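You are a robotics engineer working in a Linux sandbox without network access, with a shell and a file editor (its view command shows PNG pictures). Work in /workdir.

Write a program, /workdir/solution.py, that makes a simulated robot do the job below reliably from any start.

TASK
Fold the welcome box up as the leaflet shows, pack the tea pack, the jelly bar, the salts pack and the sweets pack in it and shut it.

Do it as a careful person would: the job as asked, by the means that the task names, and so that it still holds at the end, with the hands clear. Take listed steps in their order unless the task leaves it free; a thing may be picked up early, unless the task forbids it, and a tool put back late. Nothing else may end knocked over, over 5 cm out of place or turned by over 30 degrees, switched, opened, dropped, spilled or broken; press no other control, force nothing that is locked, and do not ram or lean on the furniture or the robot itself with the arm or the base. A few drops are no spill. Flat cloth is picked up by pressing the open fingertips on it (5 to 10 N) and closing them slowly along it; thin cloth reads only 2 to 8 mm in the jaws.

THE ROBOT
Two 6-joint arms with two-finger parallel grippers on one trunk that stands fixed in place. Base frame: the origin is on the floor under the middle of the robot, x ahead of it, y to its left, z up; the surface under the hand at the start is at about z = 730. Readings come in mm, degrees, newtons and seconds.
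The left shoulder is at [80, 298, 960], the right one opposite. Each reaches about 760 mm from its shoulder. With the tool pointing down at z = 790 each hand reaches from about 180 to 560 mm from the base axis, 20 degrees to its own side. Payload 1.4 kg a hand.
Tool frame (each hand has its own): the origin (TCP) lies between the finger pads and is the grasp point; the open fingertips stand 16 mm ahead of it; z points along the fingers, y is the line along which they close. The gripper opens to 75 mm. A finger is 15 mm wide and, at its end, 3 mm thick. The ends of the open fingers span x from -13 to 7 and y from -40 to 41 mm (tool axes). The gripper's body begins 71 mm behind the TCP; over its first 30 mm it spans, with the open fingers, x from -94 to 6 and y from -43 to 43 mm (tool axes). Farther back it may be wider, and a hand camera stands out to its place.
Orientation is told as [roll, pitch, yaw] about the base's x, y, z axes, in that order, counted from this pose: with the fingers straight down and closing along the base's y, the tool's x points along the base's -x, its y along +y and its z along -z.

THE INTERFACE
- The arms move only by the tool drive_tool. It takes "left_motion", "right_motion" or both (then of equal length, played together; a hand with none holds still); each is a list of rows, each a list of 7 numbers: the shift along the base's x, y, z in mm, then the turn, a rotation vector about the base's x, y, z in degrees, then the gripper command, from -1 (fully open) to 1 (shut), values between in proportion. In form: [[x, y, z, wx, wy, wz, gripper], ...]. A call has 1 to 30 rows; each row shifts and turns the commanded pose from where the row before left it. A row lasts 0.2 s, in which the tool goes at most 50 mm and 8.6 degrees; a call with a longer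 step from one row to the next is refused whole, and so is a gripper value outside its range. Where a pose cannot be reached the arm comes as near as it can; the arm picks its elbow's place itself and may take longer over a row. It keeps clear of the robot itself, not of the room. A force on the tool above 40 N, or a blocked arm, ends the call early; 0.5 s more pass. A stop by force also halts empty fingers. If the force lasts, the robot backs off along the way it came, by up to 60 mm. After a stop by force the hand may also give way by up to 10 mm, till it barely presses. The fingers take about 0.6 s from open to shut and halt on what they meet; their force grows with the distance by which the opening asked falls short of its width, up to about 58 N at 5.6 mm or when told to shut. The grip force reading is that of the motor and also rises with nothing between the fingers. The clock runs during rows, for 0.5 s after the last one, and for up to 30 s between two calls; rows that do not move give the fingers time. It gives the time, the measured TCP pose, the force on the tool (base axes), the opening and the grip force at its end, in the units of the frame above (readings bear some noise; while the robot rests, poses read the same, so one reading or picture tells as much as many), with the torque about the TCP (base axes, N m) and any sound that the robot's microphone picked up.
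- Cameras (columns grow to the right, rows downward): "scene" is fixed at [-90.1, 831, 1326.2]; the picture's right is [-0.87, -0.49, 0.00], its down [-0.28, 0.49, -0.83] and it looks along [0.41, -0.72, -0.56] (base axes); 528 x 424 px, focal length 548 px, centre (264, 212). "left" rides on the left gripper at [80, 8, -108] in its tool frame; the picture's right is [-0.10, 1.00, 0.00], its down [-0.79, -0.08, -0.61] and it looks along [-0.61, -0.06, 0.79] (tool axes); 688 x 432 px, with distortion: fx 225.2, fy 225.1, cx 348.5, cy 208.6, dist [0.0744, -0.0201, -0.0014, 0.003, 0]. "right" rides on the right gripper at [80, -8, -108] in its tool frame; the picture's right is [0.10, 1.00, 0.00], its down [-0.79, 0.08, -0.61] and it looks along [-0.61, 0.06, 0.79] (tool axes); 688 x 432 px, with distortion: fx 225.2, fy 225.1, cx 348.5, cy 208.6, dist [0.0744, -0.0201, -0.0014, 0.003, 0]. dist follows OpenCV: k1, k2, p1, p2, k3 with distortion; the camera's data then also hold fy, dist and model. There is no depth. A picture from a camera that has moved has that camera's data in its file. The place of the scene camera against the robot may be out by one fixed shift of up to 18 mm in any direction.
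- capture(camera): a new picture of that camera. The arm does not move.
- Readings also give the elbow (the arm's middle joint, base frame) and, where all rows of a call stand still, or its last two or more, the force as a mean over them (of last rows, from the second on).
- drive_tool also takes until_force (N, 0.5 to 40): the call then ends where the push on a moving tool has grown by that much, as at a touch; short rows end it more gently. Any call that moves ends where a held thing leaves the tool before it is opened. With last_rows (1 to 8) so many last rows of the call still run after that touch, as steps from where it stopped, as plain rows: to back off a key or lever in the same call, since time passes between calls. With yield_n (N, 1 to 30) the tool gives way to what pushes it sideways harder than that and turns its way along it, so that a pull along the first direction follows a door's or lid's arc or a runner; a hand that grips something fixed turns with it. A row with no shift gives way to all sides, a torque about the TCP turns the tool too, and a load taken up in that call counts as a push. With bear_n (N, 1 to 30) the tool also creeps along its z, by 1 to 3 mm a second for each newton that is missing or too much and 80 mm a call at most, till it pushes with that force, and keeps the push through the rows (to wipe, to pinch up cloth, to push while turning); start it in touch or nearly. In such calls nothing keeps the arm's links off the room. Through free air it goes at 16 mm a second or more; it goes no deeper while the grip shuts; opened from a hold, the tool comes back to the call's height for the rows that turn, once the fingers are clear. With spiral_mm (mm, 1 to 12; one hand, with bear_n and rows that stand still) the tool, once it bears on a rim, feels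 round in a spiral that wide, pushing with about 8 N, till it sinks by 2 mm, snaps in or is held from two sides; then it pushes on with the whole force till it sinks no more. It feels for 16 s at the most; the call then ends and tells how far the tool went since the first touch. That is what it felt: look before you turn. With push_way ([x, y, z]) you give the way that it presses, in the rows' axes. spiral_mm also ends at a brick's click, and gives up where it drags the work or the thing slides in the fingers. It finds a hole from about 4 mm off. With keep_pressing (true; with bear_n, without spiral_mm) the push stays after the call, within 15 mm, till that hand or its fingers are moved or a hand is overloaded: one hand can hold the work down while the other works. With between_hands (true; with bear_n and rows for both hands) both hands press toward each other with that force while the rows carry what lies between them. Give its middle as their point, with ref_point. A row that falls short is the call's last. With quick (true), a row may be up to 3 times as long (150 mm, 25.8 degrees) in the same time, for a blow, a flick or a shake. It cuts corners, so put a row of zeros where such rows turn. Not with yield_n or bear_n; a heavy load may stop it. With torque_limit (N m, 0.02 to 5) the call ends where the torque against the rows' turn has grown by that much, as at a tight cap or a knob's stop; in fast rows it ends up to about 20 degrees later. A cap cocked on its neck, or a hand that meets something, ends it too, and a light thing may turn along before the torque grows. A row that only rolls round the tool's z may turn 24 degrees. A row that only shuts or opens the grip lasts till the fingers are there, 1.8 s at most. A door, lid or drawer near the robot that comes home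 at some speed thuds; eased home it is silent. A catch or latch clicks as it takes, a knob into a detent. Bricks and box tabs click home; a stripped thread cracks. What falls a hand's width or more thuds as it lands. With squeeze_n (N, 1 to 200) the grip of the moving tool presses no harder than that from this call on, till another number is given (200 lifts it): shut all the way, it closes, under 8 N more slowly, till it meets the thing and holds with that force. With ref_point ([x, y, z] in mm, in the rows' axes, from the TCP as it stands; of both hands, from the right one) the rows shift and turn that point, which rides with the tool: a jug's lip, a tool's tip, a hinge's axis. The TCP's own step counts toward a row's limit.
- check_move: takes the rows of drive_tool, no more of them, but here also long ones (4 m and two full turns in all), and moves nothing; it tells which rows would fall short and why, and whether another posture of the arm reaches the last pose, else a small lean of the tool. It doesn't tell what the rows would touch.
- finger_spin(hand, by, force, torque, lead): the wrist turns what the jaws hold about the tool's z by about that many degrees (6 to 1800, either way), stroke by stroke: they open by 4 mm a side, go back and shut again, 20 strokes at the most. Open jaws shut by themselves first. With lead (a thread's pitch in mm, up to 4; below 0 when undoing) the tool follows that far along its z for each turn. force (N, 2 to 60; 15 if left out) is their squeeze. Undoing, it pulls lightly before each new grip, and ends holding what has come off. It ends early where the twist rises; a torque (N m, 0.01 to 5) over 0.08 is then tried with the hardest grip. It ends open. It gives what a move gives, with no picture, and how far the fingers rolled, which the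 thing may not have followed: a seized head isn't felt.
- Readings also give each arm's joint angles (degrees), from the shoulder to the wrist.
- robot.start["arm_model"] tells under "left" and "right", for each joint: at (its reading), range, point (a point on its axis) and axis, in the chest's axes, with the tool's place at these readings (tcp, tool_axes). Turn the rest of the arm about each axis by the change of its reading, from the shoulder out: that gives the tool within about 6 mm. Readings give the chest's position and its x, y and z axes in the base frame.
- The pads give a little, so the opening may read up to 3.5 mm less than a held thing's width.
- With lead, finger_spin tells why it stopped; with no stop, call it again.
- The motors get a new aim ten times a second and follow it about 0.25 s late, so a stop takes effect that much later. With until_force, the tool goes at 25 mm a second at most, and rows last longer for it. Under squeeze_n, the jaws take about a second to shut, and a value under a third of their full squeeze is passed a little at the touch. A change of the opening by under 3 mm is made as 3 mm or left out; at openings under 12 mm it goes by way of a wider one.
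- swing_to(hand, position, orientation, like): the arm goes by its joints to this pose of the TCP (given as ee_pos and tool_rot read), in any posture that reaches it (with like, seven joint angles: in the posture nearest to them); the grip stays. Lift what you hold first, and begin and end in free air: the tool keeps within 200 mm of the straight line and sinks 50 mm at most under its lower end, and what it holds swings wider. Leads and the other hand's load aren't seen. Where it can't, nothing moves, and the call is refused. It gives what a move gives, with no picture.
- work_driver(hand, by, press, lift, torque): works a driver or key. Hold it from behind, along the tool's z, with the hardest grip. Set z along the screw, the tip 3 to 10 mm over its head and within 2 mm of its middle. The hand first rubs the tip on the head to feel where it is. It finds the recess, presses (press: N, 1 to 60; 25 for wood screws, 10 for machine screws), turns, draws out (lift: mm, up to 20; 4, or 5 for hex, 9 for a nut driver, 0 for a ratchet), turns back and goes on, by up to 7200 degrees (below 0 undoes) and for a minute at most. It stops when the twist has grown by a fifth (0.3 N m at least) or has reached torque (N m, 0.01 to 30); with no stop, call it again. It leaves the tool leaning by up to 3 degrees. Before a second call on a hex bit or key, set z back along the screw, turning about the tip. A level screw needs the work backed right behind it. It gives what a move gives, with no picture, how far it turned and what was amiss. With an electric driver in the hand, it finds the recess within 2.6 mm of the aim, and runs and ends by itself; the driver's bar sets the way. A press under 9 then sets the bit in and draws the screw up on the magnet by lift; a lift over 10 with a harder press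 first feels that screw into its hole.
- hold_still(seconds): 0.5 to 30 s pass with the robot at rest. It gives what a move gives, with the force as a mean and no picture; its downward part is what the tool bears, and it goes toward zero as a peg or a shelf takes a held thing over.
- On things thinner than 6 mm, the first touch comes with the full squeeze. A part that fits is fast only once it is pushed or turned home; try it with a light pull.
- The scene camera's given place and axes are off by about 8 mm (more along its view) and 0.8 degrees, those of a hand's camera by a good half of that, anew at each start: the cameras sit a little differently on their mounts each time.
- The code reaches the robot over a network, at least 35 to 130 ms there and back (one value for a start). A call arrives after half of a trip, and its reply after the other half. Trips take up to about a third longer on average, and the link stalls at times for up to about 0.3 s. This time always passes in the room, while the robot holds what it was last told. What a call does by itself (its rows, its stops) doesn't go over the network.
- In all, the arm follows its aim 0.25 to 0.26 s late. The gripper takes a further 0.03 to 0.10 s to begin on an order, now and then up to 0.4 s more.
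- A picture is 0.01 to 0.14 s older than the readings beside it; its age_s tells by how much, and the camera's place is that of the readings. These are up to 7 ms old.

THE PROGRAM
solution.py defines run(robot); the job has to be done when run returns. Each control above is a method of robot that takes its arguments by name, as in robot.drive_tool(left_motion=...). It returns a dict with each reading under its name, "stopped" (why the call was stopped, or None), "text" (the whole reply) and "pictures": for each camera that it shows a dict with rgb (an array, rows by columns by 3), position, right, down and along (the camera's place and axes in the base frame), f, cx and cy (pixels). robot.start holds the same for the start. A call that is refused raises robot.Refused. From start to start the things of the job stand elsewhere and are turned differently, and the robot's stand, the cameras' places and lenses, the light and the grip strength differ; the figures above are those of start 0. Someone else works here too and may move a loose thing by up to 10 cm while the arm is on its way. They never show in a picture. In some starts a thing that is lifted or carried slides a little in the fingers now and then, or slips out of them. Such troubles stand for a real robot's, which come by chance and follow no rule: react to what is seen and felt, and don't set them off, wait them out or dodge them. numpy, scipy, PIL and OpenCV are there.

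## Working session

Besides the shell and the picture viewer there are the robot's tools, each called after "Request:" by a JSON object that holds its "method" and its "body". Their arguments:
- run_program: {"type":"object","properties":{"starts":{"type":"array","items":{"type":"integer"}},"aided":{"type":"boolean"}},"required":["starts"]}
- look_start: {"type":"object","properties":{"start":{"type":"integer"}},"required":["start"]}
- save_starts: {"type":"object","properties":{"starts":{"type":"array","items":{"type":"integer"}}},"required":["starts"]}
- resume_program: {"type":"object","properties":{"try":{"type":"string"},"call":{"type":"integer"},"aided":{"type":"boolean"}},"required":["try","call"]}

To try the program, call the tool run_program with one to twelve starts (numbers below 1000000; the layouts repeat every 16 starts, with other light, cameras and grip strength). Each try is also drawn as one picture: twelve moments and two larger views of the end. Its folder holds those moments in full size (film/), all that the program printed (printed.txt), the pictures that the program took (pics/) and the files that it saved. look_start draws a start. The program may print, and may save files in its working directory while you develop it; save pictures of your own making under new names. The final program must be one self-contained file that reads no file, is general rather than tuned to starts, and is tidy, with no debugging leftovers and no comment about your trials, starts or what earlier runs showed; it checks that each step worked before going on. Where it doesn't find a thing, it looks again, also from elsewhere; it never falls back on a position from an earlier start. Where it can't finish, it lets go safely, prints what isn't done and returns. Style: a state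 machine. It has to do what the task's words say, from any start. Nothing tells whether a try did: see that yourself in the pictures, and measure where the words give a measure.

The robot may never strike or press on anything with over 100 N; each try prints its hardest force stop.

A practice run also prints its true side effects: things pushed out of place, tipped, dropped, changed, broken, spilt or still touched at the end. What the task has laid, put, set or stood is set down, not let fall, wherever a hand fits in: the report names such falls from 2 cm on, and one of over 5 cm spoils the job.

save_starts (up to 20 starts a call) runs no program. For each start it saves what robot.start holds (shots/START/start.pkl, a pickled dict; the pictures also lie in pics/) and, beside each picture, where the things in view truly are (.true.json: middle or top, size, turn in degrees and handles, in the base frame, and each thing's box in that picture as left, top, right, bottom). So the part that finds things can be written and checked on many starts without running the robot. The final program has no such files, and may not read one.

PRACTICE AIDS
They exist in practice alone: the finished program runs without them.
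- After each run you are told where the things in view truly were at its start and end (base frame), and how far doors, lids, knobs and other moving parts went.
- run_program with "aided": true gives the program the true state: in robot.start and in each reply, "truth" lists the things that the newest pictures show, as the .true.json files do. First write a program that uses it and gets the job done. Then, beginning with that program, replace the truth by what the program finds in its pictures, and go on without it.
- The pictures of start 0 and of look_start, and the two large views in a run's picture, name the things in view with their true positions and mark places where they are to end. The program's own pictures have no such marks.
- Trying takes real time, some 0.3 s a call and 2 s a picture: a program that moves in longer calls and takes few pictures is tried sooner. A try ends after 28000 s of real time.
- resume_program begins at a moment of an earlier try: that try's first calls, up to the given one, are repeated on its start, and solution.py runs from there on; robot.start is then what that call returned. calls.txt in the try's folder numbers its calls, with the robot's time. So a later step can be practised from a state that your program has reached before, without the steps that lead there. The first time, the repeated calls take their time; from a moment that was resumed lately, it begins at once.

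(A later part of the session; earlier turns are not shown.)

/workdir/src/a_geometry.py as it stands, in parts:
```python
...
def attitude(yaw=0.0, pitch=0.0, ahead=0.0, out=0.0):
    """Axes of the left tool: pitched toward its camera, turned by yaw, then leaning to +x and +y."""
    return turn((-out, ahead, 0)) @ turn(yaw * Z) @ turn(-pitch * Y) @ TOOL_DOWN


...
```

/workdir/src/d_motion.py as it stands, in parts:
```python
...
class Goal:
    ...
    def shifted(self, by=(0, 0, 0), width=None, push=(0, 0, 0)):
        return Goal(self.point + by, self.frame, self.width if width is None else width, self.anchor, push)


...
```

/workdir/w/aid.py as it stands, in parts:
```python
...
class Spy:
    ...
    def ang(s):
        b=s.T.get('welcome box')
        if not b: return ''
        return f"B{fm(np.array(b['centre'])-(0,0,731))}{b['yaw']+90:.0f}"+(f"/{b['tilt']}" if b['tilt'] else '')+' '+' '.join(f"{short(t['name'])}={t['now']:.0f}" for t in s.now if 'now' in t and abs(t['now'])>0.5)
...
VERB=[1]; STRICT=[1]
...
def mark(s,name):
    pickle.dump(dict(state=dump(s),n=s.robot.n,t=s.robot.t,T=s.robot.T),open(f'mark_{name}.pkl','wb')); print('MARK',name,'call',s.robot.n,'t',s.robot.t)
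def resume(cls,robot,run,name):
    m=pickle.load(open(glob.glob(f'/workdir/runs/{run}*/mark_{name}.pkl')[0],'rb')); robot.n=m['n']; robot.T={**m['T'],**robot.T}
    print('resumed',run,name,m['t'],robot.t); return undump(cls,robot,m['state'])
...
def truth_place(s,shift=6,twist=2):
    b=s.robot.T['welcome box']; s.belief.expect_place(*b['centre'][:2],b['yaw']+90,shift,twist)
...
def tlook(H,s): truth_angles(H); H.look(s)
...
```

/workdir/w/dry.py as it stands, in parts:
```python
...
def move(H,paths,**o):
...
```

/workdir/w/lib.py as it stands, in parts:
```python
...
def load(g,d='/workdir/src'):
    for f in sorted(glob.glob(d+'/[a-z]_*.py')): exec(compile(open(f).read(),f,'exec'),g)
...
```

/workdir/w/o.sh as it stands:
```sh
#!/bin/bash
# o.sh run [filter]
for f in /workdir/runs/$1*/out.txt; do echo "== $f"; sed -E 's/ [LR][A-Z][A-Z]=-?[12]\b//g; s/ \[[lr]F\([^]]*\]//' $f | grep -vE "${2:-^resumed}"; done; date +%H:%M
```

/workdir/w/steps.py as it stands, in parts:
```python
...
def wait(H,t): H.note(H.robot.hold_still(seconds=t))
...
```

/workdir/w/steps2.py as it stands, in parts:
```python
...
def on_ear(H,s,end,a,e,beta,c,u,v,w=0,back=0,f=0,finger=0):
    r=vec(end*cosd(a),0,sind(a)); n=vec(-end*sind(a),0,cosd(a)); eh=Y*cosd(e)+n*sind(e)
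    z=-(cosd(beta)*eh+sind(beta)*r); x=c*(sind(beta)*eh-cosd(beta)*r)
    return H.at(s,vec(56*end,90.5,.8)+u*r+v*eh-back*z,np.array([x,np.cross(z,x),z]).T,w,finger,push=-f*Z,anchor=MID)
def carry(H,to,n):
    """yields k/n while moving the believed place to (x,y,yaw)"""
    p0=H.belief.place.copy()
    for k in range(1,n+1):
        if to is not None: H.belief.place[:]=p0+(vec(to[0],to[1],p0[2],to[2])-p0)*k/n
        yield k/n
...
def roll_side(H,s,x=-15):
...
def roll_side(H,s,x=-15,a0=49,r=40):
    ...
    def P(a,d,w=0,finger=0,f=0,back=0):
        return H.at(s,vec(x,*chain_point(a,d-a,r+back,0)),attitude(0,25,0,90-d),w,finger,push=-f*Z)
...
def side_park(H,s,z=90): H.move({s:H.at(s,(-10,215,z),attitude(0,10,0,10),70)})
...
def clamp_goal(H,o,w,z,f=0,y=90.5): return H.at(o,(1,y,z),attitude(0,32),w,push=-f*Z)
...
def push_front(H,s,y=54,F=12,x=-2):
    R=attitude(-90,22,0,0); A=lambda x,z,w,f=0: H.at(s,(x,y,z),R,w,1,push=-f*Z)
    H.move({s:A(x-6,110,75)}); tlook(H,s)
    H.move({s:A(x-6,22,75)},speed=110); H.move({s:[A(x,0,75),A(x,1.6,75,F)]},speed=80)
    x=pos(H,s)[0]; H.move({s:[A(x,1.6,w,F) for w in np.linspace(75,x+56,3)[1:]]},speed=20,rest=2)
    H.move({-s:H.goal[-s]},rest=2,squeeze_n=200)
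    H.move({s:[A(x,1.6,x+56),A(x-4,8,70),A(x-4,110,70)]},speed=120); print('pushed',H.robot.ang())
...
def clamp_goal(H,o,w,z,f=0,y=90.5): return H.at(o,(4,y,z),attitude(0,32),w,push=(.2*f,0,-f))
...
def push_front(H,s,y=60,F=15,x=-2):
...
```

Request:
{"method": "resume_program", "body": {"try": "043_start13", "call": 131, "aided": true}}

```text
start 13: the program ran to its end; ended at 320 s after 51 calls; force stops 0; side effects: welcome box is still touched; welcome box left back ear is still touched; picture: runs/055_start13/film.png
truly, at the start (base frame, mm): welcome box middle [361.0, -5.0, 731.0], turned -91.0 degrees; tea pack middle [442.0, 287.0, 738.0], turned -10.0 degrees; welcome box inside top [365.0, -6.0, 732.0], turned -91.0 degrees; jelly bar middle [342.0, 247.0, 738.0], turned -78.0 degrees; salts pack middle [350.0, -344.0, 738.0], turned 119.0 degrees; sweets pack middle [513.0, -325.0, 738.0], turned 50.0 degrees; welcome box right wall top middle [358.0, -158.0, 731.0], turned to 0.0 degrees (shut 90.0, open 0.0); welcome box right outer wall middle [359.0, -127.0, 731.0], turned to -0.0 degrees (shut 90.0, open 0.0); welcome box right inner wall middle [358.0, -189.0, 731.0], turned to 0.0 degrees (shut 90.0, open 0.0); welcome box right back ear middle [442.0, -122.0, 731.0], turned to 0.0 degrees (shut 90.0, open 0.0); welcome box right front ear middle [276.0, -120.0, 731.0], turned to -0.0 degrees (shut 90.0, open 0.0); welcome box left front ear middle [280.0, 111.0, 731.0], turned to -0.0 degrees (shut 90.0, open 0.0); welcome box left outer wall middle [363.0, 116.0, 731.0], turned to -0.0 degrees (shut 90.0, open 0.0); welcome box left wall top middle [363.0, 147.0, 731.0], turned to 0.0 degrees (shut 90.0, open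 0.0); welcome box left inner wall middle [364.0, 178.0, 731.0], turned to 0.0 degrees (shut 90.0, open 0.0); welcome box back wall middle [445.0, -7.0, 731.0], turned to -0.0 degrees (shut 90.0, open 0.0)
truly, at the end (base frame, mm): welcome box middle [382.0, 16.0, 731.0], turned -100.0 degrees; tea pack middle [453.0, 377.0, 738.0], turned -11.0 degrees; welcome box inside top [386.0, 16.0, 732.0], turned -100.0 degrees; jelly bar middle [342.0, 379.0, 738.0], turned -78.0 degrees; salts pack middle [350.0, -344.0, 738.0], turned 119.0 degrees; sweets pack middle [513.0, -325.0, 738.0], turned 50.0 degrees; welcome box left back ear middle [429.0, 98.0, 759.0], turned to 95.2 degrees (shut 90.0, open 0.0); welcome box left outer wall middle [403.0, 137.0, 731.0], turned to 0.4 degrees (shut 90.0, open 0.0); welcome box left wall top middle [408.0, 167.0, 731.0], turned to 0.4 degrees (shut 90.0, open 0.0); welcome box left front ear middle [332.0, 122.0, 765.0], turned to 80.5 degrees (shut 90.0, open 0.0); welcome box right lid wing middle [419.0, -97.0, 845.0], turned to 11.7 degrees (shut 90.0, open 0.0); welcome box right wall top middle [357.0, -129.0, 756.0], turned to 1.2 degrees (shut 90.0, open 0.0); welcome box right front ear middle [299.0, -67.0, 765.0], turned to 76.8 degrees (shut 90.0, open 0.0); welcome box right inner wall middle [352.0, -155.0, 770.0], turned to 1.2 degrees (shut 90.0, open 0.0); welcome box left inner wall middle [414.0, 197.0, 732.0], turned to 0.0 degrees (shut 90.0, open 0.0); welcome box right back ear middle [398.0, -82.0, 759.0], turned to 81.9 degrees (shut 90.0, open 0.0)
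truly, parts that move: welcome box right wall top turns from 90 (shut) to 0 (open) degrees: 0 at the start, 0 to 8 on the way, 1.2 at the end; welcome box right outer wall turns from 90 (shut) to 0 (open) degrees: -0 at the start, -0.2 to 65.3 on the way, 24.9 at the end; welcome box right inner wall turns from 90 (shut) to 0 (open) degrees: 0 at the start, -0.1 to 8.5 on the way, 1.2 at the end; welcome box right back ear turns from 90 (shut) to 0 (open) degrees: 0 at the start, 0 to 146.1 on the way, 81.9 at the end; welcome box right front ear turns from 90 (shut) to 0 (open) degrees: -0 at the start, -0 to 142.9 on the way, 76.8 at the end; welcome box left front ear turns from 90 (shut) to 0 (open) degrees: -0 at the start, -1.1 to 144.6 on the way, 80.5 at the end; welcome box left outer wall turns from 90 (shut) to 0 (open) degrees: -0 at the start, -0 to 1.6 on the way, 0.4 at the end; welcome box left wall top turns from 90 (shut) to 0 (open) degrees: 0 at the start, 0 to 0.5 on the way, 0.4 at the end
```

```bash
cd /workdir; w/o.sh 055 | cut -c1-170
```

```text
== /workdir/runs/055_start13/out.txt
132 l(-10 217 112) e(0 2 2) F(-1 0 -2) w70.1 B(376 -6 0)-7 FW=69 RFE=80 RBE=82 BW=58 LFE=81 LBE=81
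133 r(-17 29 89) e(-2 0 -3) F(-1 0 -1) B(376 -5 0)-7 RFE=80 FW=69 RBE=82 BW=58 LFE=81 RLW=-18
134 r(-13 215 128) e(-3 1 -2) F(1 0 0) w60.0 B(376 -5 0)-7 LFE=81 LBE=81 RFE=80
135 l(4 94 98) e(0 -1 3) F(-1 0 1) w50.2 B(376 -5 0)-7 LBE=81 LFE=81 FW=69 BW=58
136  look l 140/198 d (0 0 -2) P (375 -5 731 -6) FW~69 BW~58 LFE~81 LBE~81 RFE~80 RBE~81 RLW~-18 | B(376 -5 0)-7 LBE=81 LFE=81 FW=69 BW=58
137 l(3 93 16) e(-1 3 2) F(-1 0 0) w11.5 B(376 -5 0)-7 LBE=81 LFE=81 BW=58 FW=69
138 l(1 94 2) e(-2 5 0) F(-1 -1 4) w11.5 B(376 -5 0)-7 LFE=81 LBE=81 BW=58 FW=69
139 r(189 45 174) e(-1 0 1) F(3 2 1) B(376 -5 0)-7 LFE=81 LBE=81 BW=58 FW=69 RLW=-18
140 r(42 45 216) e(5 -1 -2) F(0 0 -1) B(374 -4 0)-10 LBE=81 LFE=81 TF=6 LID=6 BW=87 RLW=-18
141 r(39 45 218) e(8 -1 -1) F(0 0 1) B(372 -4 1)-11 LBE=81 LFE=81 TF=7 LID=7 BW=87 RLW=-18
142 r(37 45 218) e(9 -1 0) F(2 0 0) B(371 -3 1)-12/1 LBE=81 LFE=82 TF=7 LID=7 BW=87 RLW=-18
143 l(3 93 3) e(-1 2 1) F(1 -1 1) w1.9 B(370 3 0)-13 LBE=94 LFE=95 TF=4 BW=88 FW=69 LID=5
144 l(0 92 1) e(-3 2 -1) F(-2 1 10) w1.9 B(370 3 0)-14 LBE=94 LFE=95 TF=4 BW=88 FW=69 LID=5
145 r(-11 121 250) e(-1 -1 0) F(1 1 -1) B(370 3 0)-14 LBE=94 LFE=95 BW=88 FW=69 TF=1
pulled B(370 3 0)-14 LBE=94 LFE=95 BW=88 FW=69 TF=1
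146 r(-9 60 111) e(-1 0 1) F(1 1 0) B(370 3 0)-14 LBE=94 LFE=95 RFE=80 RLW=-18 BW=88 FW=69
147  look r 21/154 d (0 -1 -1) P (375 -5 731 -6) FW~69 BW~88 LFE~95 LBE~94 RFE~80 RBE~81 RLW~-18 | B(370 3 0)-14 LBE=94 LFE=95 RFE=80 RLW=-18 BW=88 FW=69
148 r(-7 59 27) e(1 1 5) F(0 1 1) B(370 3 0)-14 RFE=80 LBE=94 LFE=95 RBE=82 FW=58
149 r(-4 59 2) e(-2 1 1) F(-1 1 13) B(370 3 0)-14 LBE=94 RFE=79 RBE=82 LFE=81 FW=3
150 r(-7 59 2) e(-3 1 0) F(-3 1 13) w50.2 B(370 3 0)-14 LBE=94 RBE=82 RFE=78 LFE=81 FW=29
151 r(-8 60 2) e(0 0 0) F(-2 0 13) w47.3 B(370 3 0)-14 LBE=94 RBE=82 RFE=78 LFE=81 FW=29
152 l(0 93 0) e(-3 3 -1) F(-2 0 10) w1.2 B(370 3 0)-14 LBE=94 RBE=82 RFE=78 LFE=81 FW=29
153 l(0 92 0) e(-3 2 -1) F(-3 -1 14) w1.2 B(370 3 0)-14 LBE=94 RBE=82 RFE=78 LFE=81 FW=29
154 r(-13 59 109) e(-2 2 -1) F(0 0 0) w70.1 B(370 3 0)-14 LBE=94 LFE=81 RFE=77 BW=88 RLW=-18 FW=29
pushed B(370 3 0)-14 LBE=94 LFE=81 RFE=77 BW=88 RLW=-18 FW=29
155 r(-23 189 114) e(-2 2 -1) F(-1 0 0) w70.1 B(370 3 0)-14 LBE=94 LFE=81 BW=88 RLW=-18 FW=29
156 r(-12 213 89) e(-2 2 -1) F(-1 0 0) w70.1 B(370 3 0)-13 LBE=94 LFE=81 BW=88 FW=29 RLW=-18
MARK b call 156 t 282.5
157 r(3 225 33) e(3 -7 3) F(-1 -5 4) w69.8 B(371 3 0)-13 LBE=94 LFE=81 BW=88 RBE=82
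158  look r 13/144 d (1 -1 1) P (375 -5 731 -6) FW~69 BW~88 LFE~81 LBE~94 RFE~80 RBE~82 RLW~-18 | B(371 3 0)-13 LBE=94 LFE=81 BW=89 RBE=82
159 r(-2 203 9) e(-1 6 -1) F(1 -3 -1) w70.3 B(372 4 2)-13/2 LBE=95 LFE=81 RBE=82 BW=88
160 r(-16 198 2) e(0 11 2) F(-3 -2 5) w70.3 B(373 4 2)-12/1 LBE=95 LFE=81 RBE=82 BW=88
catch RIW -0.4 2.6
161 r(-19 197 7) e(-4 6 2) F(0 0 1) w70.3 B(373 4 1)-12/1 LBE=95 LFE=81 BW=88 RBE=82
162 r(-12 173 4) e(2 -10 -2) F(-2 -8 4) w70.3 B(377 7 0)-11 RIW=8 LBE=95 RWT=8 LFE=81 RBE=82 BW=89
163 r(-14 93 51) e(1 6 4) F(0 0 -1) w70.3 B(382 17 0)-10 LBE=95 ROW=65 LFE=80 RBE=88 RFE=77 RLW=13
164 r(-16 195 23) e(-1 1 0) F(-1 1 -1) w70.1 B(382 17 0)-10 LBE=95 LFE=80 BW=88 ROW=30
165  look r 82/311 d (2 -6 -3) P (377 -2 731 -6) FW~69 BW~86 LID~-2 LFE~80 LBE~95 RFE~80 RBE~82 RLW~-18 ROW~32 | B(382 17 0)-10 LBE=95 LFE=80 BW=88 ROW=30
rest B(382 17 0)-10 LBE=95 LFE=80 BW=88 ROW=30
MARK r call 165 t 296.7
166 r(0 208 49) e(0 -1 1) F(0 0 1) B(382 17 0)-10 LBE=95 LFE=80 BW=88 FW=29
167 r(-1 184 59) e(-1 1 1) F(0 -1 0) B(382 17 0)-10 LBE=95 LFE=80 BW=88 ROW=29
168 r(-18 118 100) e(-2 2 1) F(-1 0 -1) w47.5 B(382 17 0)-10 LBE=95 LFE=80 RLW=13 ROW=29 BW=88
169 r(-21 57 97) e(-6 4 1) F(-1 0 0) w50.6 B(382 17 0)-10 LBE=95 LFE=80 RLW=13 RFE=77 ROW=29 RBE=83
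170 r(-23 52 83) e(-8 0 -3) F(1 0 0) w55.2 B(382 17 0)-10 LBE=95 LFE=80 RFE=77 ROW=29 RBE=83 RLW=13
171 r(-24 56 68) e(-10 -4 -6) F(-1 0 0) w52.3 B(382 17 0)-10 LBE=95 RFE=77 ROW=29 LFE=80 RBE=83 RLW=13
172 r(-27 61 55) e(-12 -4 -8) F(-1 -1 0) w43.2 B(382 17 0)-10 LBE=95 ROW=29 RFE=77 RBE=83 LFE=80 RLW=13
173 r(-29 74 44) e(-15 -9 -12) F(0 -1 0) w35.3 B(382 17 0)-10 LBE=95 ROW=29 RFE=77 RBE=83 LFE=80
174 r(-30 79 37) e(-17 -14 -14) F(0 -1 -1) w35.3 B(382 17 0)-10 LBE=95 ROW=26 RFE=77 RBE=82 LFE=80
175 r(-29 84 31) e(-16 -18 -12) F(0 0 -1) w32.2 B(382 17 0)-10 LBE=95 ROW=25 RFE=77 RBE=82 LFE=80
176 r(-25 88 25) e(-12 -18 -7) F(0 1 1) w25.2 B(382 17 0)-10 LBE=95 ROW=25 RFE=77 RBE=82 LFE=80
177 r(-20 88 23) e(-6 -11 -1) F(0 -2 0) w18.2 B(382 17 0)-10 ROW=25 LBE=95 RFE=77 RBE=82 LFE=80
178 r(-19 90 20) e(-4 -7 0) F(0 1 0) w11.3 B(382 17 0)-10 ROW=25 LBE=95 RBE=82 RFE=77 LFE=80
179 r(-16 91 20) e(-1 0 1) F(0 -1 0) B(382 16 0)-10 ROW=25 LBE=95 RBE=82 RFE=77 LFE=80
pinched B(382 16 0)-10 ROW=25 LBE=95 RBE=82 RFE=77 LFE=80
MARK p call 179 t 316.9
180 r(-16 91 20) e(-1 0 1) F(0 0 0) w24.0 B(382 16 0)-10 ROW=25 LBE=95 RBE=82 RFE=77 LFE=80
181 r(-17 91 99) e(-2 -1 -1) F(-1 0 -1) w24.0 B(382 16 0)-10 LBE=95 LFE=80 RLW=12 RFE=77 RBE=82
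182  look r 32/259 d (-1 -3 -3) P (377 -3 730 -6) FW~69 BW~86 LID~-2 LFE~80 LBE~95 RFE~77 RBE~82 RLW~12 ROW~32 | B(382 16 0)-10 LBE=95 LFE=80 RLW=12 RFE=77 RBE=82
rest B(382 16 0)-10 LBE=95 LFE=80 RLW=12 RFE=77 RBE=82
MARK s2 call 182 t 319.9
14:04
```

```bash
cd /workdir; cat > solution.py <<'E'
import sys; sys.path.insert(0,'/workdir/w')
from steps2 import *
@main
def run(robot,st):
    H=resume(Hands,robot,'053_start13','b'); VERB[0]=1
    H.move({RIGHT:H.at(RIGHT,(-20,190,115),attitude(-90,10),70)})
    H.move({LEFT:H.goal[LEFT]},rest=3,squeeze_n=6)
    push_front(H,RIGHT,to=53)
    H.move({RIGHT:H.at(RIGHT,(-20,190,115),attitude(-90,10),70)}); side_park(H,RIGHT); mark(H,'b'); tlook(H,RIGHT); roll_side(H,RIGHT,a0=32); mark(H,'s2')
E
```

```text
(no output)
```

Request:
{"method": "resume_program", "body": {"try": "053_start13", "call": 180, "aided": true}}

```text
start 13: the program ran to its end; ended at 368 s after 31 calls; force stops 0; side effects: welcome box is still touched; welcome box left front ear is still touched; welcome box left back ear is still touched; welcome box left side is still touched; picture: runs/056_start13/film.png
truly, at the start (base frame, mm): welcome box middle [361.0, -5.0, 731.0], turned -91.0 degrees; tea pack middle [442.0, 287.0, 738.0], turned -10.0 degrees; welcome box inside top [365.0, -6.0, 732.0], turned -91.0 degrees; jelly bar middle [342.0, 247.0, 738.0], turned -78.0 degrees; salts pack middle [350.0, -344.0, 738.0], turned 119.0 degrees; sweets pack middle [513.0, -325.0, 738.0], turned 50.0 degrees; welcome box right wall top middle [358.0, -158.0, 731.0], turned to 0.0 degrees (shut 90.0, open 0.0); welcome box right outer wall middle [359.0, -127.0, 731.0], turned to -0.0 degrees (shut 90.0, open 0.0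); welcome box right inner wall middle [358.0, -189.0, 731.0], turned to 0.0 degrees (shut 90.0, open 0.0); welcome box right back ear middle [442.0, -122.0, 731.0], turned to 0.0 degrees (shut 90.0, open 0.0); welcome box right front ear middle [276.0, -120.0, 731.0], turned to -0.0 degrees (shut 90.0, open 0.0); welcome box left front ear middle [280.0, 111.0, 731.0], turned to -0.0 degrees (shut 90.0, open 0.0); welcome box left outer wall middle [363.0, 116.0, 731.0], turned to -0.0 degrees (shut 90.0, open 0.0); welcome box left wall top middle [363.0, 147.0, 731.0], turned to 0.0 degrees (shut 90.0, open 0.0); welcome box left inner wall middle [364.0, 178.0, 731.0], turned to 0.0 degrees (shut 90.0, open 0.0); welcome box back wall middle [445.0, -7.0, 731.0], turned to -0.0 degrees (shut 90.0, open 0.0)
truly, at the end (base frame, mm): welcome box middle [377.0, -2.0, 731.0], turned -98.0 degrees; tea pack middle [453.0, 377.0, 738.0], turned -11.0 degrees; welcome box inside top [381.0, -3.0, 732.0], turned -98.0 degrees; jelly bar middle [342.0, 379.0, 738.0], turned -78.0 degrees; salts pack middle [350.0, -344.0, 738.0], turned 119.0 degrees; sweets pack middle [513.0, -325.0, 738.0], turned 50.0 degrees; welcome box left back ear middle [422.0, 83.0, 759.0], turned to 90.0 degrees (shut 90.0, open 0.0); welcome box left outer wall middle [394.0, 118.0, 735.0], turned to 8.2 degrees (shut 90.0, open 0.0); welcome box left front ear middle [355.0, 93.0, 761.0], turned to 89.8 degrees (shut 90.0, open 0.0); welcome box right inner wall middle [362.0, -106.0, 794.0], turned to 60.2 degrees (shut 90.0, open 0.0); welcome box left wall top middle [399.0, 149.0, 739.0], turned to 0.8 degrees (shut 90.0, open 0.0); welcome box right wall top middle [359.0, -130.0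, 778.0], turned to 39.9 degrees (shut 90.0, open 0.0); welcome box right front ear middle [329.0, -91.0, 761.0], turned to 81.5 degrees (shut 90.0, open 0.0); welcome box right lid wing middle [428.0, -115.0, 845.0], turned to -18.1 degrees (shut 90.0, open 0.0); welcome box left inner wall middle [403.0, 178.0, 744.0], turned to 0.8 degrees (shut 90.0, open 0.0); welcome box right outer wall middle [361.0, -113.0, 754.0], turned to 50.4 degrees (shut 90.0, open 0.0)
truly, parts that move: welcome box right wall top turns from 90 (shut) to 0 (open) degrees: 0 at the start, 0 to 79.3 on the way, 39.9 at the end; welcome box right outer wall turns from 90 (shut) to 0 (open) degrees: -0 at the start, -0 to 90.4 on the way, 50.4 at the end; welcome box right inner wall turns from 90 (shut) to 0 (open) degrees: 0 at the start, 0 to 109.4 on the way, 60.2 at the end; welcome box right back ear turns from 90 (shut) to 0 (open) degrees: 0 at the start, 0 to 90 on the way, 89.4 at the end; welcome box right front ear turns from 90 (shut) to 0 (open) degrees: -0 at the start, -0 to 91.4 on the way, 81.5 at the end; welcome box left front ear turns from 90 (shut) to 0 (open) degrees: -0 at the start, -0 to 90.1 on the way, 89.8 at the end; welcome box left outer wall turns from 90 (shut) to 0 (open) degrees: -0 at the start, -0 to 35.2 on the way, 8.2 at the end; welcome box left wall top turns from 90 (shut) to 0 (open) degrees: 0 at the start, 0 to 1.1 on the way, 0.8 at the end
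```

```bash
cd /workdir; w/o.sh 056 | cut -c1-170
```

```text
== /workdir/runs/056_start13/out.txt
181 r(-22 191 113) e(-2 -1 -2) F(0 0 0) w69.8 B(376 -2 0)-8 LBE=90 LOW=8 LFE=90 BW=88 FW=85
182 l(3 92 1) e(-1 1 -1) F(-2 1 11) w1.7 B(376 -2 0)-8 LBE=90 LOW=8 LFE=90 BW=88 FW=85
183 r(-10 61 109) e(-3 -1 -1) F(0 -1 0) w72.7 B(376 -2 0)-8 LBE=90 LOW=8 LFE=90 RFE=80 BW=88 FW=85 RLW=-18
184  look r 94/157 d (0 0 0) P (374 -4 731 -6) FW~85 BW~89 LFE~90 LBE~90 LOW~8 RFE~80 RBE~82 RLW~-18 ROW~37 | B(376 -2 0)-8 LBE=90 LOW=8 LFE=90 RFE=80 BW=88 FW=85 RLW=-18
185 r(-10 60 23) e(-2 0 1) F(-1 1 0) w72.7 B(376 -2 0)-8 LBE=90 LOW=8 RFE=80 LFE=90 FW=85 ROW=27 RBE=82 BW=88
186 r(-6 63 2) e(-4 -2 1) F(-3 -1 17) w72.5 B(376 -2 0)-8 LBE=90 RFE=80 LOW=8 LFE=90 FW=85 ROW=27 RBE=82 BW=88
187 r(-8 63 2) e(-2 -3 1) F(-4 -1 16) w48.2 B(376 -2 0)-8 RFE=84 LBE=90 LOW=8 LFE=90 ROW=24 FW=90 RBE=82 BW=88
188 r(-9 64 2) e(-2 -3 0) F(-3 0 16) w47.5 B(376 -2 0)-8 RFE=84 LBE=90 LOW=8 LFE=90 ROW=24 FW=90 RBE=82 BW=88
189 l(4 91 1) e(0 1 -1) F(-1 0 11) w1.7 B(376 -2 0)-8 RFE=85 LBE=90 LOW=8 LFE=90 ROW=24 FW=90 RBE=82 BW=88
190 l(3 91 0) e(-1 1 -1) F(-4 0 16) w1.7 B(376 -2 0)-8 RFE=85 LBE=90 LOW=8 LFE=90 ROW=24 FW=90 RBE=82 BW=88
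191 r(-14 61 106) e(-3 -1 -4) F(0 -1 0) w70.1 B(376 -2 0)-8 LBE=90 LOW=8 LFE=90 RFE=80 BW=88 FW=85 RLW=-18
pushed B(376 -2 0)-8 LBE=90 LOW=8 LFE=90 RFE=80 BW=88 FW=85 RLW=-18
192 r(-20 189 115) e(0 1 0) F(1 0 1) w70.1 B(376 -2 0)-8 LBE=90 LOW=8 LFE=90 BW=88 FW=85 RLW=-18
193 r(-11 214 89) e(-1 1 -1) F(1 1 1) w70.1 B(377 -2 0)-8 LBE=90 LOW=8 LFE=90 BW=88 FW=85 RLW=-18
MARK b call 193 t 344.2
194  look r 123/265 d (2 2 2) P (374 -4 731 -7) FW~85 BW~90 LFE~90 LBE~90 LOW~8 RFE~80 RBE~82 RLW~-18 ROW~37 | B(377 -2 0)-8 LBE=90 LOW=8 LFE=90 BW=88 FW=85
195 r(-1 208 49) e(-1 -1 1) F(0 1 1) B(377 -2 0)-8 LBE=90 LOW=8 LFE=90 BW=88 FW=85
196 r(0 191 47) e(0 0 1) F(0 0 -1) B(377 -2 0)-8 LBE=90 LOW=8 LFE=90 ROW=27 BW=88 FW=85
197 r(-16 118 101) e(-1 1 1) F(-1 0 1) w47.5 B(377 -2 0)-8 LBE=90 LOW=8 RIW=4 LFE=90 RWT=4 ROW=71 RLW=-18 RFE=86
198 r(-17 59 98) e(-1 2 2) F(0 -2 1) w50.4 B(377 -2 0)-8 LBE=90 RIW=14 LOW=8 LFE=90 RWT=25 RFE=90 ROW=90 RLW=-18 RBE=90
199 r(-17 49 87) e(-1 2 1) F(-1 1 2) w55.2 B(377 -2 0)-8 RIW=14 LBE=90 LOW=8 RWT=43 LFE=90 RFE=91 ROW=90 RBE=90 RLW=-18
200 r(-18 50 74) e(-2 1 1) F(0 0 2) w55.2 B(377 -2 0)-8 RWT=60 RIW=12 LBE=90 LOW=8 LFE=90 RFE=91 ROW=90 RBE=90
201 r(-19 56 62) e(-4 1 0) F(0 1 2) w43.2 B(377 -2 0)-8 RWT=79 RIW=13 LBE=90 LOW=8 RFE=89 LFE=90 ROW=86 RBE=89
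202 r(-19 61 56) e(-4 2 0) F(1 -1 3) w35.5 B(377 -2 0)-8 RWT=75 LBE=90 RIW=30 LOW=8 RFE=89 ROW=86 LFE=90 RBE=89
203 r(-18 64 50) e(-3 0 -1) F(1 1 2) w32.9 B(377 -2 0)-8 RWT=69 LBE=90 RFE=89 RIW=50 LOW=8 ROW=87 LFE=90 RBE=89
204 r(-19 71 39) e(-4 -6 -4) F(1 0 1) w29.8 B(377 -2 0)-8 RWT=73 RFE=89 ROW=89 RIW=79 LBE=90 LOW=8 LFE=90 RBE=89
205 r(-17 76 30) e(-3 -7 -2) F(0 0 0) w25.9 B(377 -2 0)-8 RFE=89 ROW=89 RWT=72 RIW=96 LBE=90 LOW=8 LFE=90 RBE=89
206 r(-17 78 24) e(-2 -2 0) F(-1 0 1) w19.2 B(377 -2 0)-8 RFE=90 ROW=89 RIW=102 RWT=71 LBE=90 LOW=8 LFE=90 RBE=90
207 r(-15 81 21) e(0 2 1) F(0 1 0) w11.3 B(377 -2 0)-8 RIW=107 RFE=90 ROW=90 RWT=70 LBE=90 LOW=8 LFE=90 RBE=90
208 r(-15 85 21) e(1 5 2) F(1 2 1) w5.5 B(377 -2 0)-8 RIW=109 RFE=90 ROW=90 RWT=71 LBE=90 LOW=8 LFE=90 RBE=90
pinched B(377 -2 0)-8 RIW=109 RFE=90 ROW=90 RWT=71 LBE=90 LOW=8 LFE=90 RBE=90
MARK p call 208 t 365.1
209 r(-14 86 20) e(1 5 1) F(0 1 1) w23.5 B(377 -2 0)-8 RFE=89 ROW=89 RIW=102 RWT=67 LBE=90 LOW=8 LFE=90 RBE=89
210 r(-18 90 97) e(-3 1 -3) F(0 -1 -1) w23.5 B(377 -2 0)-8 LBE=90 LOW=8 LFE=90 RIW=60 RWT=40 RFE=82 RLW=-18 ROW=50
211  look r 91/214 d (-3 -2 0) P (374 -4 731 -7) FW~85 BW~89 LFE~90 LBE~90 LOW~8 RFE~82 RBE~82 RLW~-18 ROW~51 RWT~40 RIW~60 | B(377 -2 0)-8 LBE=90 LOW=8 LFE=90 RIW=60 RWT
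rest B(377 -2 0)-8 LBE=90 LOW=8 LFE=90 RIW=60 RWT=40 RFE=82 RLW=-18 ROW=50
MARK s2 call 211 t 368.1
14:09
```

```bash
cd /workdir; tail -14 runs/054_start13/calls.txt | cut -c1-250; cat > solution.py <<'E'
import sys; sys.path.insert(0,'/workdir/w')
from steps2 import *
@main
def run(robot,st):
    H=resume(Hands,robot,'053_start13','p'); VERB[0]=1; s=RIGHT; STRICT[0]=0
    G=lambda w,z=23,f=0: H.at(s,vec(-15,90.5,z),attitude(0,25,0,0),w,push=(.2*f,0,-f))
    def say(): print('   ',[k for k in H.reply if 'left_' not in k and 'right_' not in k],[l[:100] for l in H.reply['text'].split('\n') if not l.startswith(('left','right','chest','time'))][:4])
    H.move({s:G(0)},rest=4,squeeze_n=10); say()
    for z,f in ((23,14),(23,20),(15,20),(10,20)):
        H.move({s:G(0,z,f=f)},speed=60,rest=1); say()
    H.move({s:G(20,z=10,f=5)},rest=2); H.move({s:G(24,z=100)},speed=100); tlook(H,s); mark(H,'l')
    g=H.goal[LEFT]; H.move({LEFT:[clamp_goal(H,LEFT,0,1.6),clamp_goal(H,LEFT,30,3),clamp_goal(H,LEFT,30,110)]}); tlook(H,LEFT);tlook(H,s); mark(H,'free')
E
```

```text
192 340.6 s drive_tool
193 342.0 s drive_tool
194 343.6 s drive_tool
195 345.2 s drive_tool
196 346.7 s drive_tool
197 348.4 s drive_tool
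198 349.7 s drive_tool
199 351.0 s drive_tool
200 352.6 s drive_tool
201 353.9 s drive_tool
202 355.1 s drive_tool
203 356.2 s drive_tool
204 357.9 s drive_tool
205 359.4 s drive_tool
```

Request:
{"method": "resume_program", "body": {"try": "053_start13", "call": 194, "aided": true}}

```text
start 13: the program ran to its end; ended at 356 s after 11 calls; force stops 0; side effects: none; picture: runs/057_start13/film.png
truly, at the start (base frame, mm): welcome box middle [361.0, -5.0, 731.0], turned -91.0 degrees; tea pack middle [442.0, 287.0, 738.0], turned -10.0 degrees; welcome box inside top [365.0, -6.0, 732.0], turned -91.0 degrees; jelly bar middle [342.0, 247.0, 738.0], turned -78.0 degrees; salts pack middle [350.0, -344.0, 738.0], turned 119.0 degrees; sweets pack middle [513.0, -325.0, 738.0], turned 50.0 degrees; welcome box right wall top middle [358.0, -158.0, 731.0], turned to 0.0 degrees (shut 90.0, open 0.0); welcome box right outer wall middle [359.0, -127.0, 731.0], turned to -0.0 degrees (shut 90.0, open 0.0); welcome box right inner wall middle [358.0, -189.0, 731.0], turned to 0.0 degrees (shut 90.0, open 0.0); welcome box right back ear middle [442.0, -122.0, 731.0], turned to 0.0 degrees (shut 90.0, open 0.0); welcome box right front ear middle [276.0, -120.0, 731.0], turned to -0.0 degrees (shut 90.0, open 0.0); welcome box left front ear middle [280.0, 111.0, 731.0], turned to -0.0 degrees (shut 90.0, open 0.0); welcome box left outer wall middle [363.0, 116.0, 731.0], turned to -0.0 degrees (shut 90.0, open 0.0); welcome box left wall top middle [363.0, 147.0, 731.0], turned to 0.0 degrees (shut 90.0, open 0.0); welcome box left inner wall middle [364.0, 178.0, 731.0], turned to 0.0 degrees (shut 90.0, open 0.0); welcome box back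 wall middle [445.0, -7.0, 731.0], turned to -0.0 degrees (shut 90.0, open 0.0)
truly, at the end (base frame, mm): welcome box middle [377.0, 5.0, 731.0], turned -98.0 degrees; tea pack middle [453.0, 377.0, 738.0], turned -11.0 degrees; welcome box inside top [381.0, 4.0, 732.0], turned -98.0 degrees; jelly bar middle [342.0, 379.0, 738.0], turned -78.0 degrees; salts pack middle [350.0, -344.0, 738.0], turned 119.0 degrees; sweets pack middle [513.0, -325.0, 738.0], turned 50.0 degrees; welcome box right inner wall middle [363.0, -98.0, 791.0], turned to 63.0 degrees (shut 90.0, open 0.0); welcome box right wall top middle [359.0, -124.0, 777.0], turned to 42.2 degrees (shut 90.0, open 0.0); welcome box left lid wing middle [467.0, 99.0, 843.0], turned to -0.3 degrees (shut 90.0, open 0.0); welcome box right front ear middle [329.0, -84.0, 761.0], turned to 80.9 degrees (shut 90.0, open 0.0); welcome box right outer wall middle [362.0, -106.0, 753.0], turned to 50.2 degrees (shut 90.0, open 0.0); welcome box right back ear middle [401.0, -94.0, 762.0], turned to 81.8 degrees (shut 90.0, open 0.0); welcome box right lid wing middle [444.0, -111.0, 842.0], turned to -18.1 degrees (shut 90.0, open 0.0); welcome box left front ear middle [356.0, 104.0, 761.0], turned to 80.9 degrees (shut 90.0, open 0.0); welcome box left back ear middle [428.0, 93.0, 762.0], turned to 81.2 degrees (shut 90.0, open 0.0); welcome box lid middle [452.0, -6.0, 841.0], turned to 1.1 degrees (shut 90.0, open 0.0)
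truly, parts that move: welcome box right wall top turns from 90 (shut) to 0 (open) degrees: 0 at the start, 0 to 78.2 on the way, 42.2 at the end; welcome box right outer wall turns from 90 (shut) to 0 (open) degrees: -0 at the start, -0 to 89.8 on the way, 50.2 at the end; welcome box right inner wall turns from 90 (shut) to 0 (open) degrees: 0 at the start, 0 to 108.4 on the way, 63 at the end; welcome box right back ear turns from 90 (shut) to 0 (open) degrees: 0 at the start, 0 to 89.5 on the way, 81.8 at the end; welcome box right front ear turns from 90 (shut) to 0 (open) degrees: -0 at the start, -0 to 89.5 on the way, 80.9 at the end; welcome box left front ear turns from 90 (shut) to 0 (open) degrees: -0 at the start, -0 to 89.7 on the way, 80.9 at the end; welcome box left outer wall turns from 90 (shut) to 0 (open) degrees: -0 at the start, -0 to 8.4 on the way, 8.3 at the end; welcome box left wall top turns from 90 (shut) to 0 (open) degrees: 0 at the start, 0 to 0.8 on the way, 0.8 at the end
```

```bash
cd /workdir; w/o.sh 057 | cut -c1-270; cat w/sh.py
```

```text
== /workdir/runs/057_start13/out.txt
195 r(-16 86 23) e(0 4 0) F(1 2 -1) w6.0 B(376 -2 0)-8 RFE=90 RIW=108 ROW=90 RWT=72 LBE=90 LOW=8 LFE=90 RBE=90 FW=83
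    ['stopped', 'text', 'time_s', "right joints allow a turn about the tool's z of", 'chest position', 'chest axes', 'truth', 'pictures'] []
196 r(-16 88 23) e(0 3 0) F(-2 2 11) w6.0 B(376 -2 0)-8 RFE=90 RIW=108 ROW=90 RWT=72 LBE=90 LOW=8 LFE=90 RBE=90 FW=83
    ['stopped', 'text', 'time_s', "right joints allow a turn about the tool's z of", 'chest position', 'chest axes', 'truth', 'pictures'] []
197 r(-15 87 17) e(0 3 -6) F(-1 2 11) w6.2 B(376 -3 0)-8 RIW=107 ROW=90 RFE=90 LBE=90 RWT=73 LOW=8 LFE=90 RBE=90 FW=83
    ['stopped', 'text', 'time_s', "right joints allow a turn about the tool's z of", 'chest position', 'chest axes', 'truth', 'pictures'] []
198 r(-14 88 9) e(1 2 -6) F(-2 2 11) w6.2 B(377 -3 0)-8 ROW=90 RIW=103 RFE=90 LBE=90 LOW=8 RWT=78 LFE=90 RBE=90 FW=84
    ['stopped', 'text', 'time_s', "right joints allow a turn about the tool's z of", 'chest position', 'chest axes', 'truth', 'pictures'] []
199 r(-13 88 4) e(2 3 -6) F(-1 2 12) w6.2 B(377 -3 0)-8 ROW=90 RIW=102 RFE=90 LBE=90 LOW=8 LFE=90 RWT=78 RBE=90 FW=84
    ['stopped', 'text', 'time_s', "right joints allow a turn about the tool's z of", 'chest position', 'chest axes', 'truth', 'pictures'] []
200 r(-14 92 5) e(1 -2 -5) F(0 0 1) w20.4 B(377 -3 0)-8 ROW=90 RIW=103 RFE=90 LBE=90 LOW=8 LFE=90 RWT=76 RBE=90 BW=88
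201 r(-17 90 97) e(-2 1 -3) F(1 -1 1) w23.5 B(377 -3 0)-8 LBE=90 LOW=8 LFE=90 RIW=63 RWT=42 RFE=82 RLW=-18 ROW=51 RBE=86
202  look r 142/216 d (-3 -1 -1) P (375 -4 731 -7) FW~85 BW~90 LFE~90 LBE~90 LOW~8 RFE~82 RBE~86 RLW~-18 ROW~51 RWT~42 RIW~63 | B(377 -3 0)-8 LBE=90 LOW=8 LFE=90 RIW=63 RWT=42 RFE=82 RLW=-18 ROW=51
MARK l call 202 t 353.1
203 l(1 93 109) e(-2 3 -1) F(-1 2 0) w29.5 B(377 5 0)-8 RIW=63 RWT=42 RFE=81 ROW=50 RBE=82 RLW=-18 LFE=81 LBE=81
204  look l 96/204 d (-2 -2 1) P (375 -4 731 -7) FW~85 BW~90 LFE~81 LBE~81 LOW~10 RFE~81 RBE~82 RLW~-18 ROW~50 RWT~43 RIW~63 | B(377 5 0)-8 RIW=63 RWT=42 RFE=81 ROW=50 RBE=82 RLW=-18 LFE=81 LBE=81
205  look r 141/256 d (0 -6 -1) P (374 -4 731 -7) FW~85 BW~89 LFE~81 LBE~81 LOW~9 RFE~81 RBE~82 RLW~-18 ROW~52 RWT~42 RIW~63 | B(377 5 0)-8 RIW=63 RWT=42 RFE=81 ROW=50 RBE=82 RLW=-18 LFE=81 LBE=81
MARK free call 205 t 355.9
14:12
#!/usr/bin/env python3
# sh.py run-glob cols scale n1 n2 ... : sheet of overlays (o###.jpg) 
import sys,glob,cv2,numpy as np
fs=[]
for run in sorted(glob.glob('/workdir/runs/'+sys.argv[1]+'*')):
    al=sorted(glob.glob(run+'/o*.jpg'))
    for a in sys.argv[4:]:
        if ':' in a: i,j=a.split(':'); fs+=al[int(i) if i else None:int(j) if j else None]
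        else: fs+=glob.glob(run+f'/o{int(a):03d}.jpg')
c=int(sys.argv[2]); sc=float(sys.argv[3]); ims=[cv2.resize(cv2.imread(f),None,fx=sc,fy=sc,interpolation=cv2.INTER_AREA) for f in fs]
ims+=[0*ims[0]]*(-len(ims)%c); cv2.imwrite('/workdir/w/t.png',np.vstack([np.hstack(ims[i:i+c]) for i in range(0,len(ims),c)]))
```

```bash
cd /workdir; ls runs/057_start13/pics runs/056_start13/pics; python - <<'E'
import pickle,cv2,numpy as np
ims=[]
for r,n in (('056',184),('057',202)):
    d=pickle.load(open(f'runs/{r}_start13/p{n}.pkl','rb'))['data']['rgb']; ims.append(cv2.resize(d[...,::-1],None,fx=1.4,fy=1.4,interpolation=cv2.INTER_CUBIC))
cv2.imwrite('w/t.png',np.vstack(ims))
E
```

```text
runs/056_start13/pics:
226_right.json
226_right.png
237_right.json
237_right.png
255_right.json
255_right.png

runs/057_start13/pics:
246_right.json
246_right.png
248_left.json
248_left.png
249_right.json
249_right.png
```

View /workdir/w/t.png

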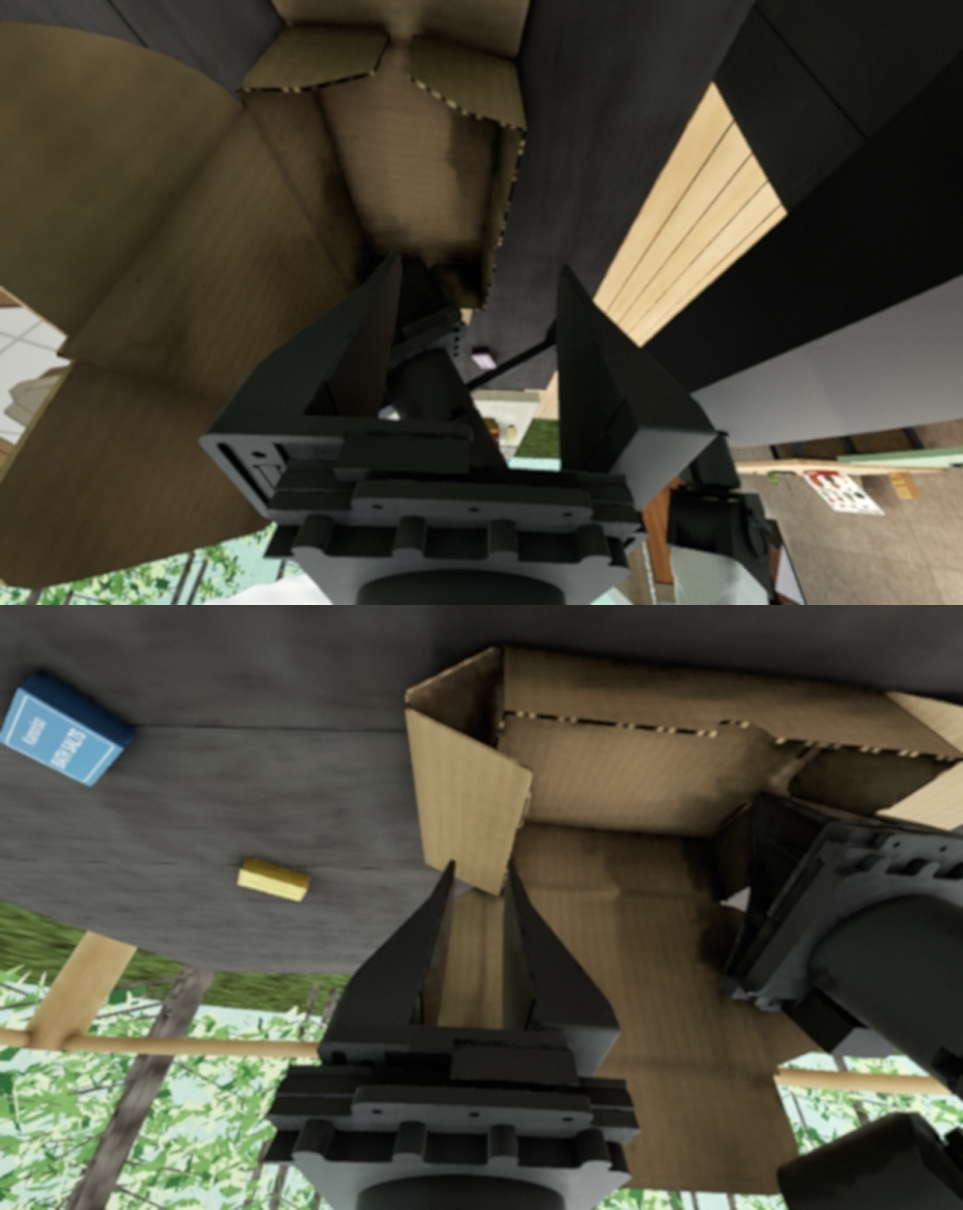

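```bash
cd /workdir; grep -H -E "(FW|BW)=1[2-9][0-9]" runs/*/out.txt | sed -E 's/ [LR][A-Z][A-Z]=-?[0-9]\b//g; s/runs\///; s/\/out.txt//' | cut -c1-190 | tail -50
```

```text
029_start13:71 r(28 96 35) e(-12 4 7) F(-4 -9 18) w1.2 B(325 13 0)2 BW=125
029_start13:72 r(31 94 37) e(-4 6 11) F(0 -9 22) w1.2 B(327 15 0)2 BW=122
029_start13:75 r(31 107 43) e(0 0 0) F(0 1 4) w1.9 B(330 6 1)-4/1 LID=12 BW=120
029_start13:78 r(21 114 40) e(0 0 0) F(1 1 1) w1.2 B(337 -1 2)-9/1 BW=127
029_start13:B(337 -1 2)-9/1 BW=127
029_start13:80  look r 36/179 d (9 5 2) P (321 -2 733 0) BW~127 LID~5 RBE~-2 ROW~3 RWT~2 | B(337 -1 2)-9/1 BW=127
030_start13:97 r(36 98 29) e(-1 6 4) F(-1 0 2) w1.0 B(349 35 0)-2 BW=128
030_start13:98 r(32 97 25) e(0 7 5) F(0 0 4) w1.2 B(350 34 0)-2 BW=140
030_start13:101 r(32 99 27) e(0 0 0) F(0 1 0) w1.2 B(350 33 1)-3/1 BW=140
030_start13:104 r(-3 139 29) e(0 0 0) F(0 0 1) w1.2 B(317 -4 1)-6/1 BW=138 FW=1
030_start13:peak B(317 -4 1)-6/1 BW=138 FW=1
030_start13:108 r(-27 161 29) e(0 0 0) F(0 -2 -1) w1.2 B(294 -24 0)-7 RBE=-15 RLW=-14 BW=141 FW=1
032_start13:50 r(25 100 25) e(-9 11 7) F(0 1 8) w1.2 B(381 29 0)18 RLW=-21 BW=141
032_start13:peak B(381 29 1)17 RLW=-22 BW=142
033_start13:42 r(24 98 18) e(-17 4 -7) F(1 -1 0) w1.2 B(355 10 3)24/2 RLW=-29 BW=122
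033_start13:43 r(23 98 20) e(-10 7 4) F(-3 -3 12) w1.7 B(365 18 8)19/6 RLW=-36 BW=142
033_start13:peak B(368 18 10)18/6 RLW=-37 BW=142
033_start13:81 r(-33 103 27) e(6 3 1) F(0 -1 2) w1.0 B(380 3 0)-13 RBE=11 FW=124 RLW=-18 BW=71
033_start13:82 r(-24 102 31) e(7 4 16) F(-2 -1 11) w1.2 B(382 2 9)-14/8 RBE=11 FW=141 RLW=-18 BW=70
033_start13:peak B(381 2 9)-14/7 RBE=11 FW=142 RLW=-18 BW=69
```

```bash
cd /workdir; cat > solution.py <<'E'
import sys; sys.path.insert(0,'/workdir/w')
from steps2 import *
@main
def run(robot,st):
    H=resume(Hands,robot,'033_start13','f1'); VERB[0]=1; s=RIGHT; o=LEFT; end=-1; STRICT[0]=0
    A=lambda w,back=0: on_ear(H,s,-1,58,12,44,1,30,17,w,back)
    H.move({s:A(50,70)}); tlook(H,s)
    H.move({s:A(50)},speed=80); H.move({s:[A(w) for w in(30,15,0)]},rest=1)
    A=lambda a,w=0,back=0,f=0,e=-3: on_ear(H,s,end,a,e,44,1,30,17,w,back,f)
    H.move({s:[A(58+42*k,f=1.5*k,e=np.interp(k,[0,.7],[12,-4])) for k in carry(H,(370,0,-12),3)]},speed=80,spin=30)
    H.move({s:[A(a,f=np.interp(a,[90,150],[1,3])) for a in (115,128,140)]},speed=80,spin=30)
    truth_place(H,1,1)
    R=attitude(-90,20,-8,15); P=lambda z,f=0: H.at(o,(-24,45,z),R,0,push=(0,0,-f))
    H.move({o:[P(110),P(45)]}); H.move({o:P(25,3)},speed=60)
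    H.move({s:[A(140,30),A(140,30,50)]})
    for f in (10,20,30): H.move({o:P(22,f)},speed=60,rest=2)
    wait(H,3); print(H.robot.ang())
    H.move({o:[P(25),P(60).shifted((-30,0,0)),P(90).shifted((-60,0,0))]},speed=60); tlook(H,o)
E
```

```text
(no output)
```

Request:
{"method": "resume_program", "body": {"try": "033_start13", "call": 71, "aided": true}}

```text
start 13: the program ran to its end; ended at 158 s after 15 calls; force stops 0; side effects: welcome box right front ear is still touched; picture: runs/058_start13/film.png
truly, at the start (base frame, mm): welcome box middle [361.0, -5.0, 731.0], turned -91.0 degrees; tea pack middle [442.0, 287.0, 738.0], turned -10.0 degrees; welcome box inside top [365.0, -6.0, 732.0], turned -91.0 degrees; jelly bar middle [342.0, 247.0, 738.0], turned -78.0 degrees; salts pack middle [350.0, -344.0, 738.0], turned 119.0 degrees; sweets pack middle [513.0, -325.0, 738.0], turned 50.0 degrees; welcome box right wall top middle [358.0, -158.0, 731.0], turned to 0.0 degrees (shut 90.0, open 0.0); welcome box right outer wall middle [359.0, -127.0, 731.0], turned to -0.0 degrees (shut 90.0, open 0.0); welcome box right inner wall middle [358.0, -189.0, 731.0], turned to 0.0 degrees (shut 90.0, open 0.0); welcome box right back ear middle [442.0, -122.0, 731.0], turned to 0.0 degrees (shut 90.0, open 0.0); welcome box right front ear middle [276.0, -120.0, 731.0], turned to -0.0 degrees (shut 90.0, open 0.0); welcome box left front ear middle [280.0, 111.0, 731.0], turned to -0.0 degrees (shut 90.0, open 0.0); welcome box left outer wall middle [363.0, 116.0, 731.0], turned to -0.0 degrees (shut 90.0, open 0.0); welcome box left wall top middle [363.0, 147.0, 731.0], turned to 0.0 degrees (shut 90.0, open 0.0); welcome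 box left inner wall middle [364.0, 178.0, 731.0], turned to 0.0 degrees (shut 90.0, open 0.0); welcome box back wall middle [445.0, -7.0, 731.0], turned to -0.0 degrees (shut 90.0, open 0.0)
truly, at the end (base frame, mm): welcome box middle [413.0, -37.0, 741.0], turned -101.0 degrees; tea pack middle [453.0, 377.0, 738.0], turned -11.0 degrees; welcome box inside top [417.0, -37.0, 741.0], turned -101.0 degrees; jelly bar middle [342.0, 379.0, 738.0], turned -78.0 degrees; salts pack middle [350.0, -344.0, 738.0], turned 119.0 degrees; sweets pack middle [513.0, -325.0, 738.0], turned 50.0 degrees; welcome box right front ear middle [345.0, -141.0, 777.0], turned to 8.0 degrees (shut 90.0, open 0.0); welcome box right outer wall middle [390.0, -156.0, 741.0], turned to 0.2 degrees (shut 90.0, open 0.0); welcome box right wall top middle [384.0, -187.0, 741.0], turned to 0.2 degrees (shut 90.0, open 0.0); welcome box right inner wall middle [378.0, -217.0, 741.0], turned to 0.0 degrees (shut 90.0, open 0.0); welcome box left front ear middle [386.0, 86.0, 777.0], turned to 1.5 degrees (shut 90.0, open 0.0); welcome box front wall middle [364.0, -27.0, 779.0], turned to 90.6 degrees (shut 90.0, open 0.0); welcome box right back ear middle [455.0, -162.0, 757.0], turned to 11.3 degrees (shut 90.0, open 0.0); welcome box left outer wall middle [436.0, 83.0, 741.0], turned to 0.2 degrees (shut 90.0, open 0.0); welcome box left wall top middle [442.0, 113.0, 741.0], turned to 0.6 degrees (shut 90.0, open 0.0); welcome box right lid wing middle [510.0, -162.0, 825.0], turned to -18.3 degrees (shut 90.0, open 0.0)
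truly, parts that move: welcome box right wall top turns from 90 (shut) to 0 (open) degrees: 0 at the start, -1.1 to 0.2 on the way, 0.2 at the end; welcome box right outer wall turns from 90 (shut) to 0 (open) degrees: -0 at the start, -4.1 to 2.5 on the way, 0.2 at the end; welcome box right inner wall turns from 90 (shut) to 0 (open) degrees: 0 at the start, -0.8 to 0 on the way, 0 at the end; welcome box right back ear turns from 90 (shut) to 0 (open) degrees: 0 at the start, -3.3 to 43 on the way, 11.3 at the end; welcome box right front ear turns from 90 (shut) to 0 (open) degrees: -0 at the start, -1.3 to 45.2 on the way, 8 at the end; welcome box left front ear turns from 90 (shut) to 0 (open) degrees: -0 at the start, -0.6 to 1.5 on the way, 1.5 at the end; welcome box left outer wall turns from 90 (shut) to 0 (open) degrees: -0 at the start, -0 to 0.6 on the way, 0.2 at the end; welcome box left wall top turns from 90 (shut) to 0 (open) degrees: 0 at the start, 0 to 1 on the way, 0.6 at the end
```

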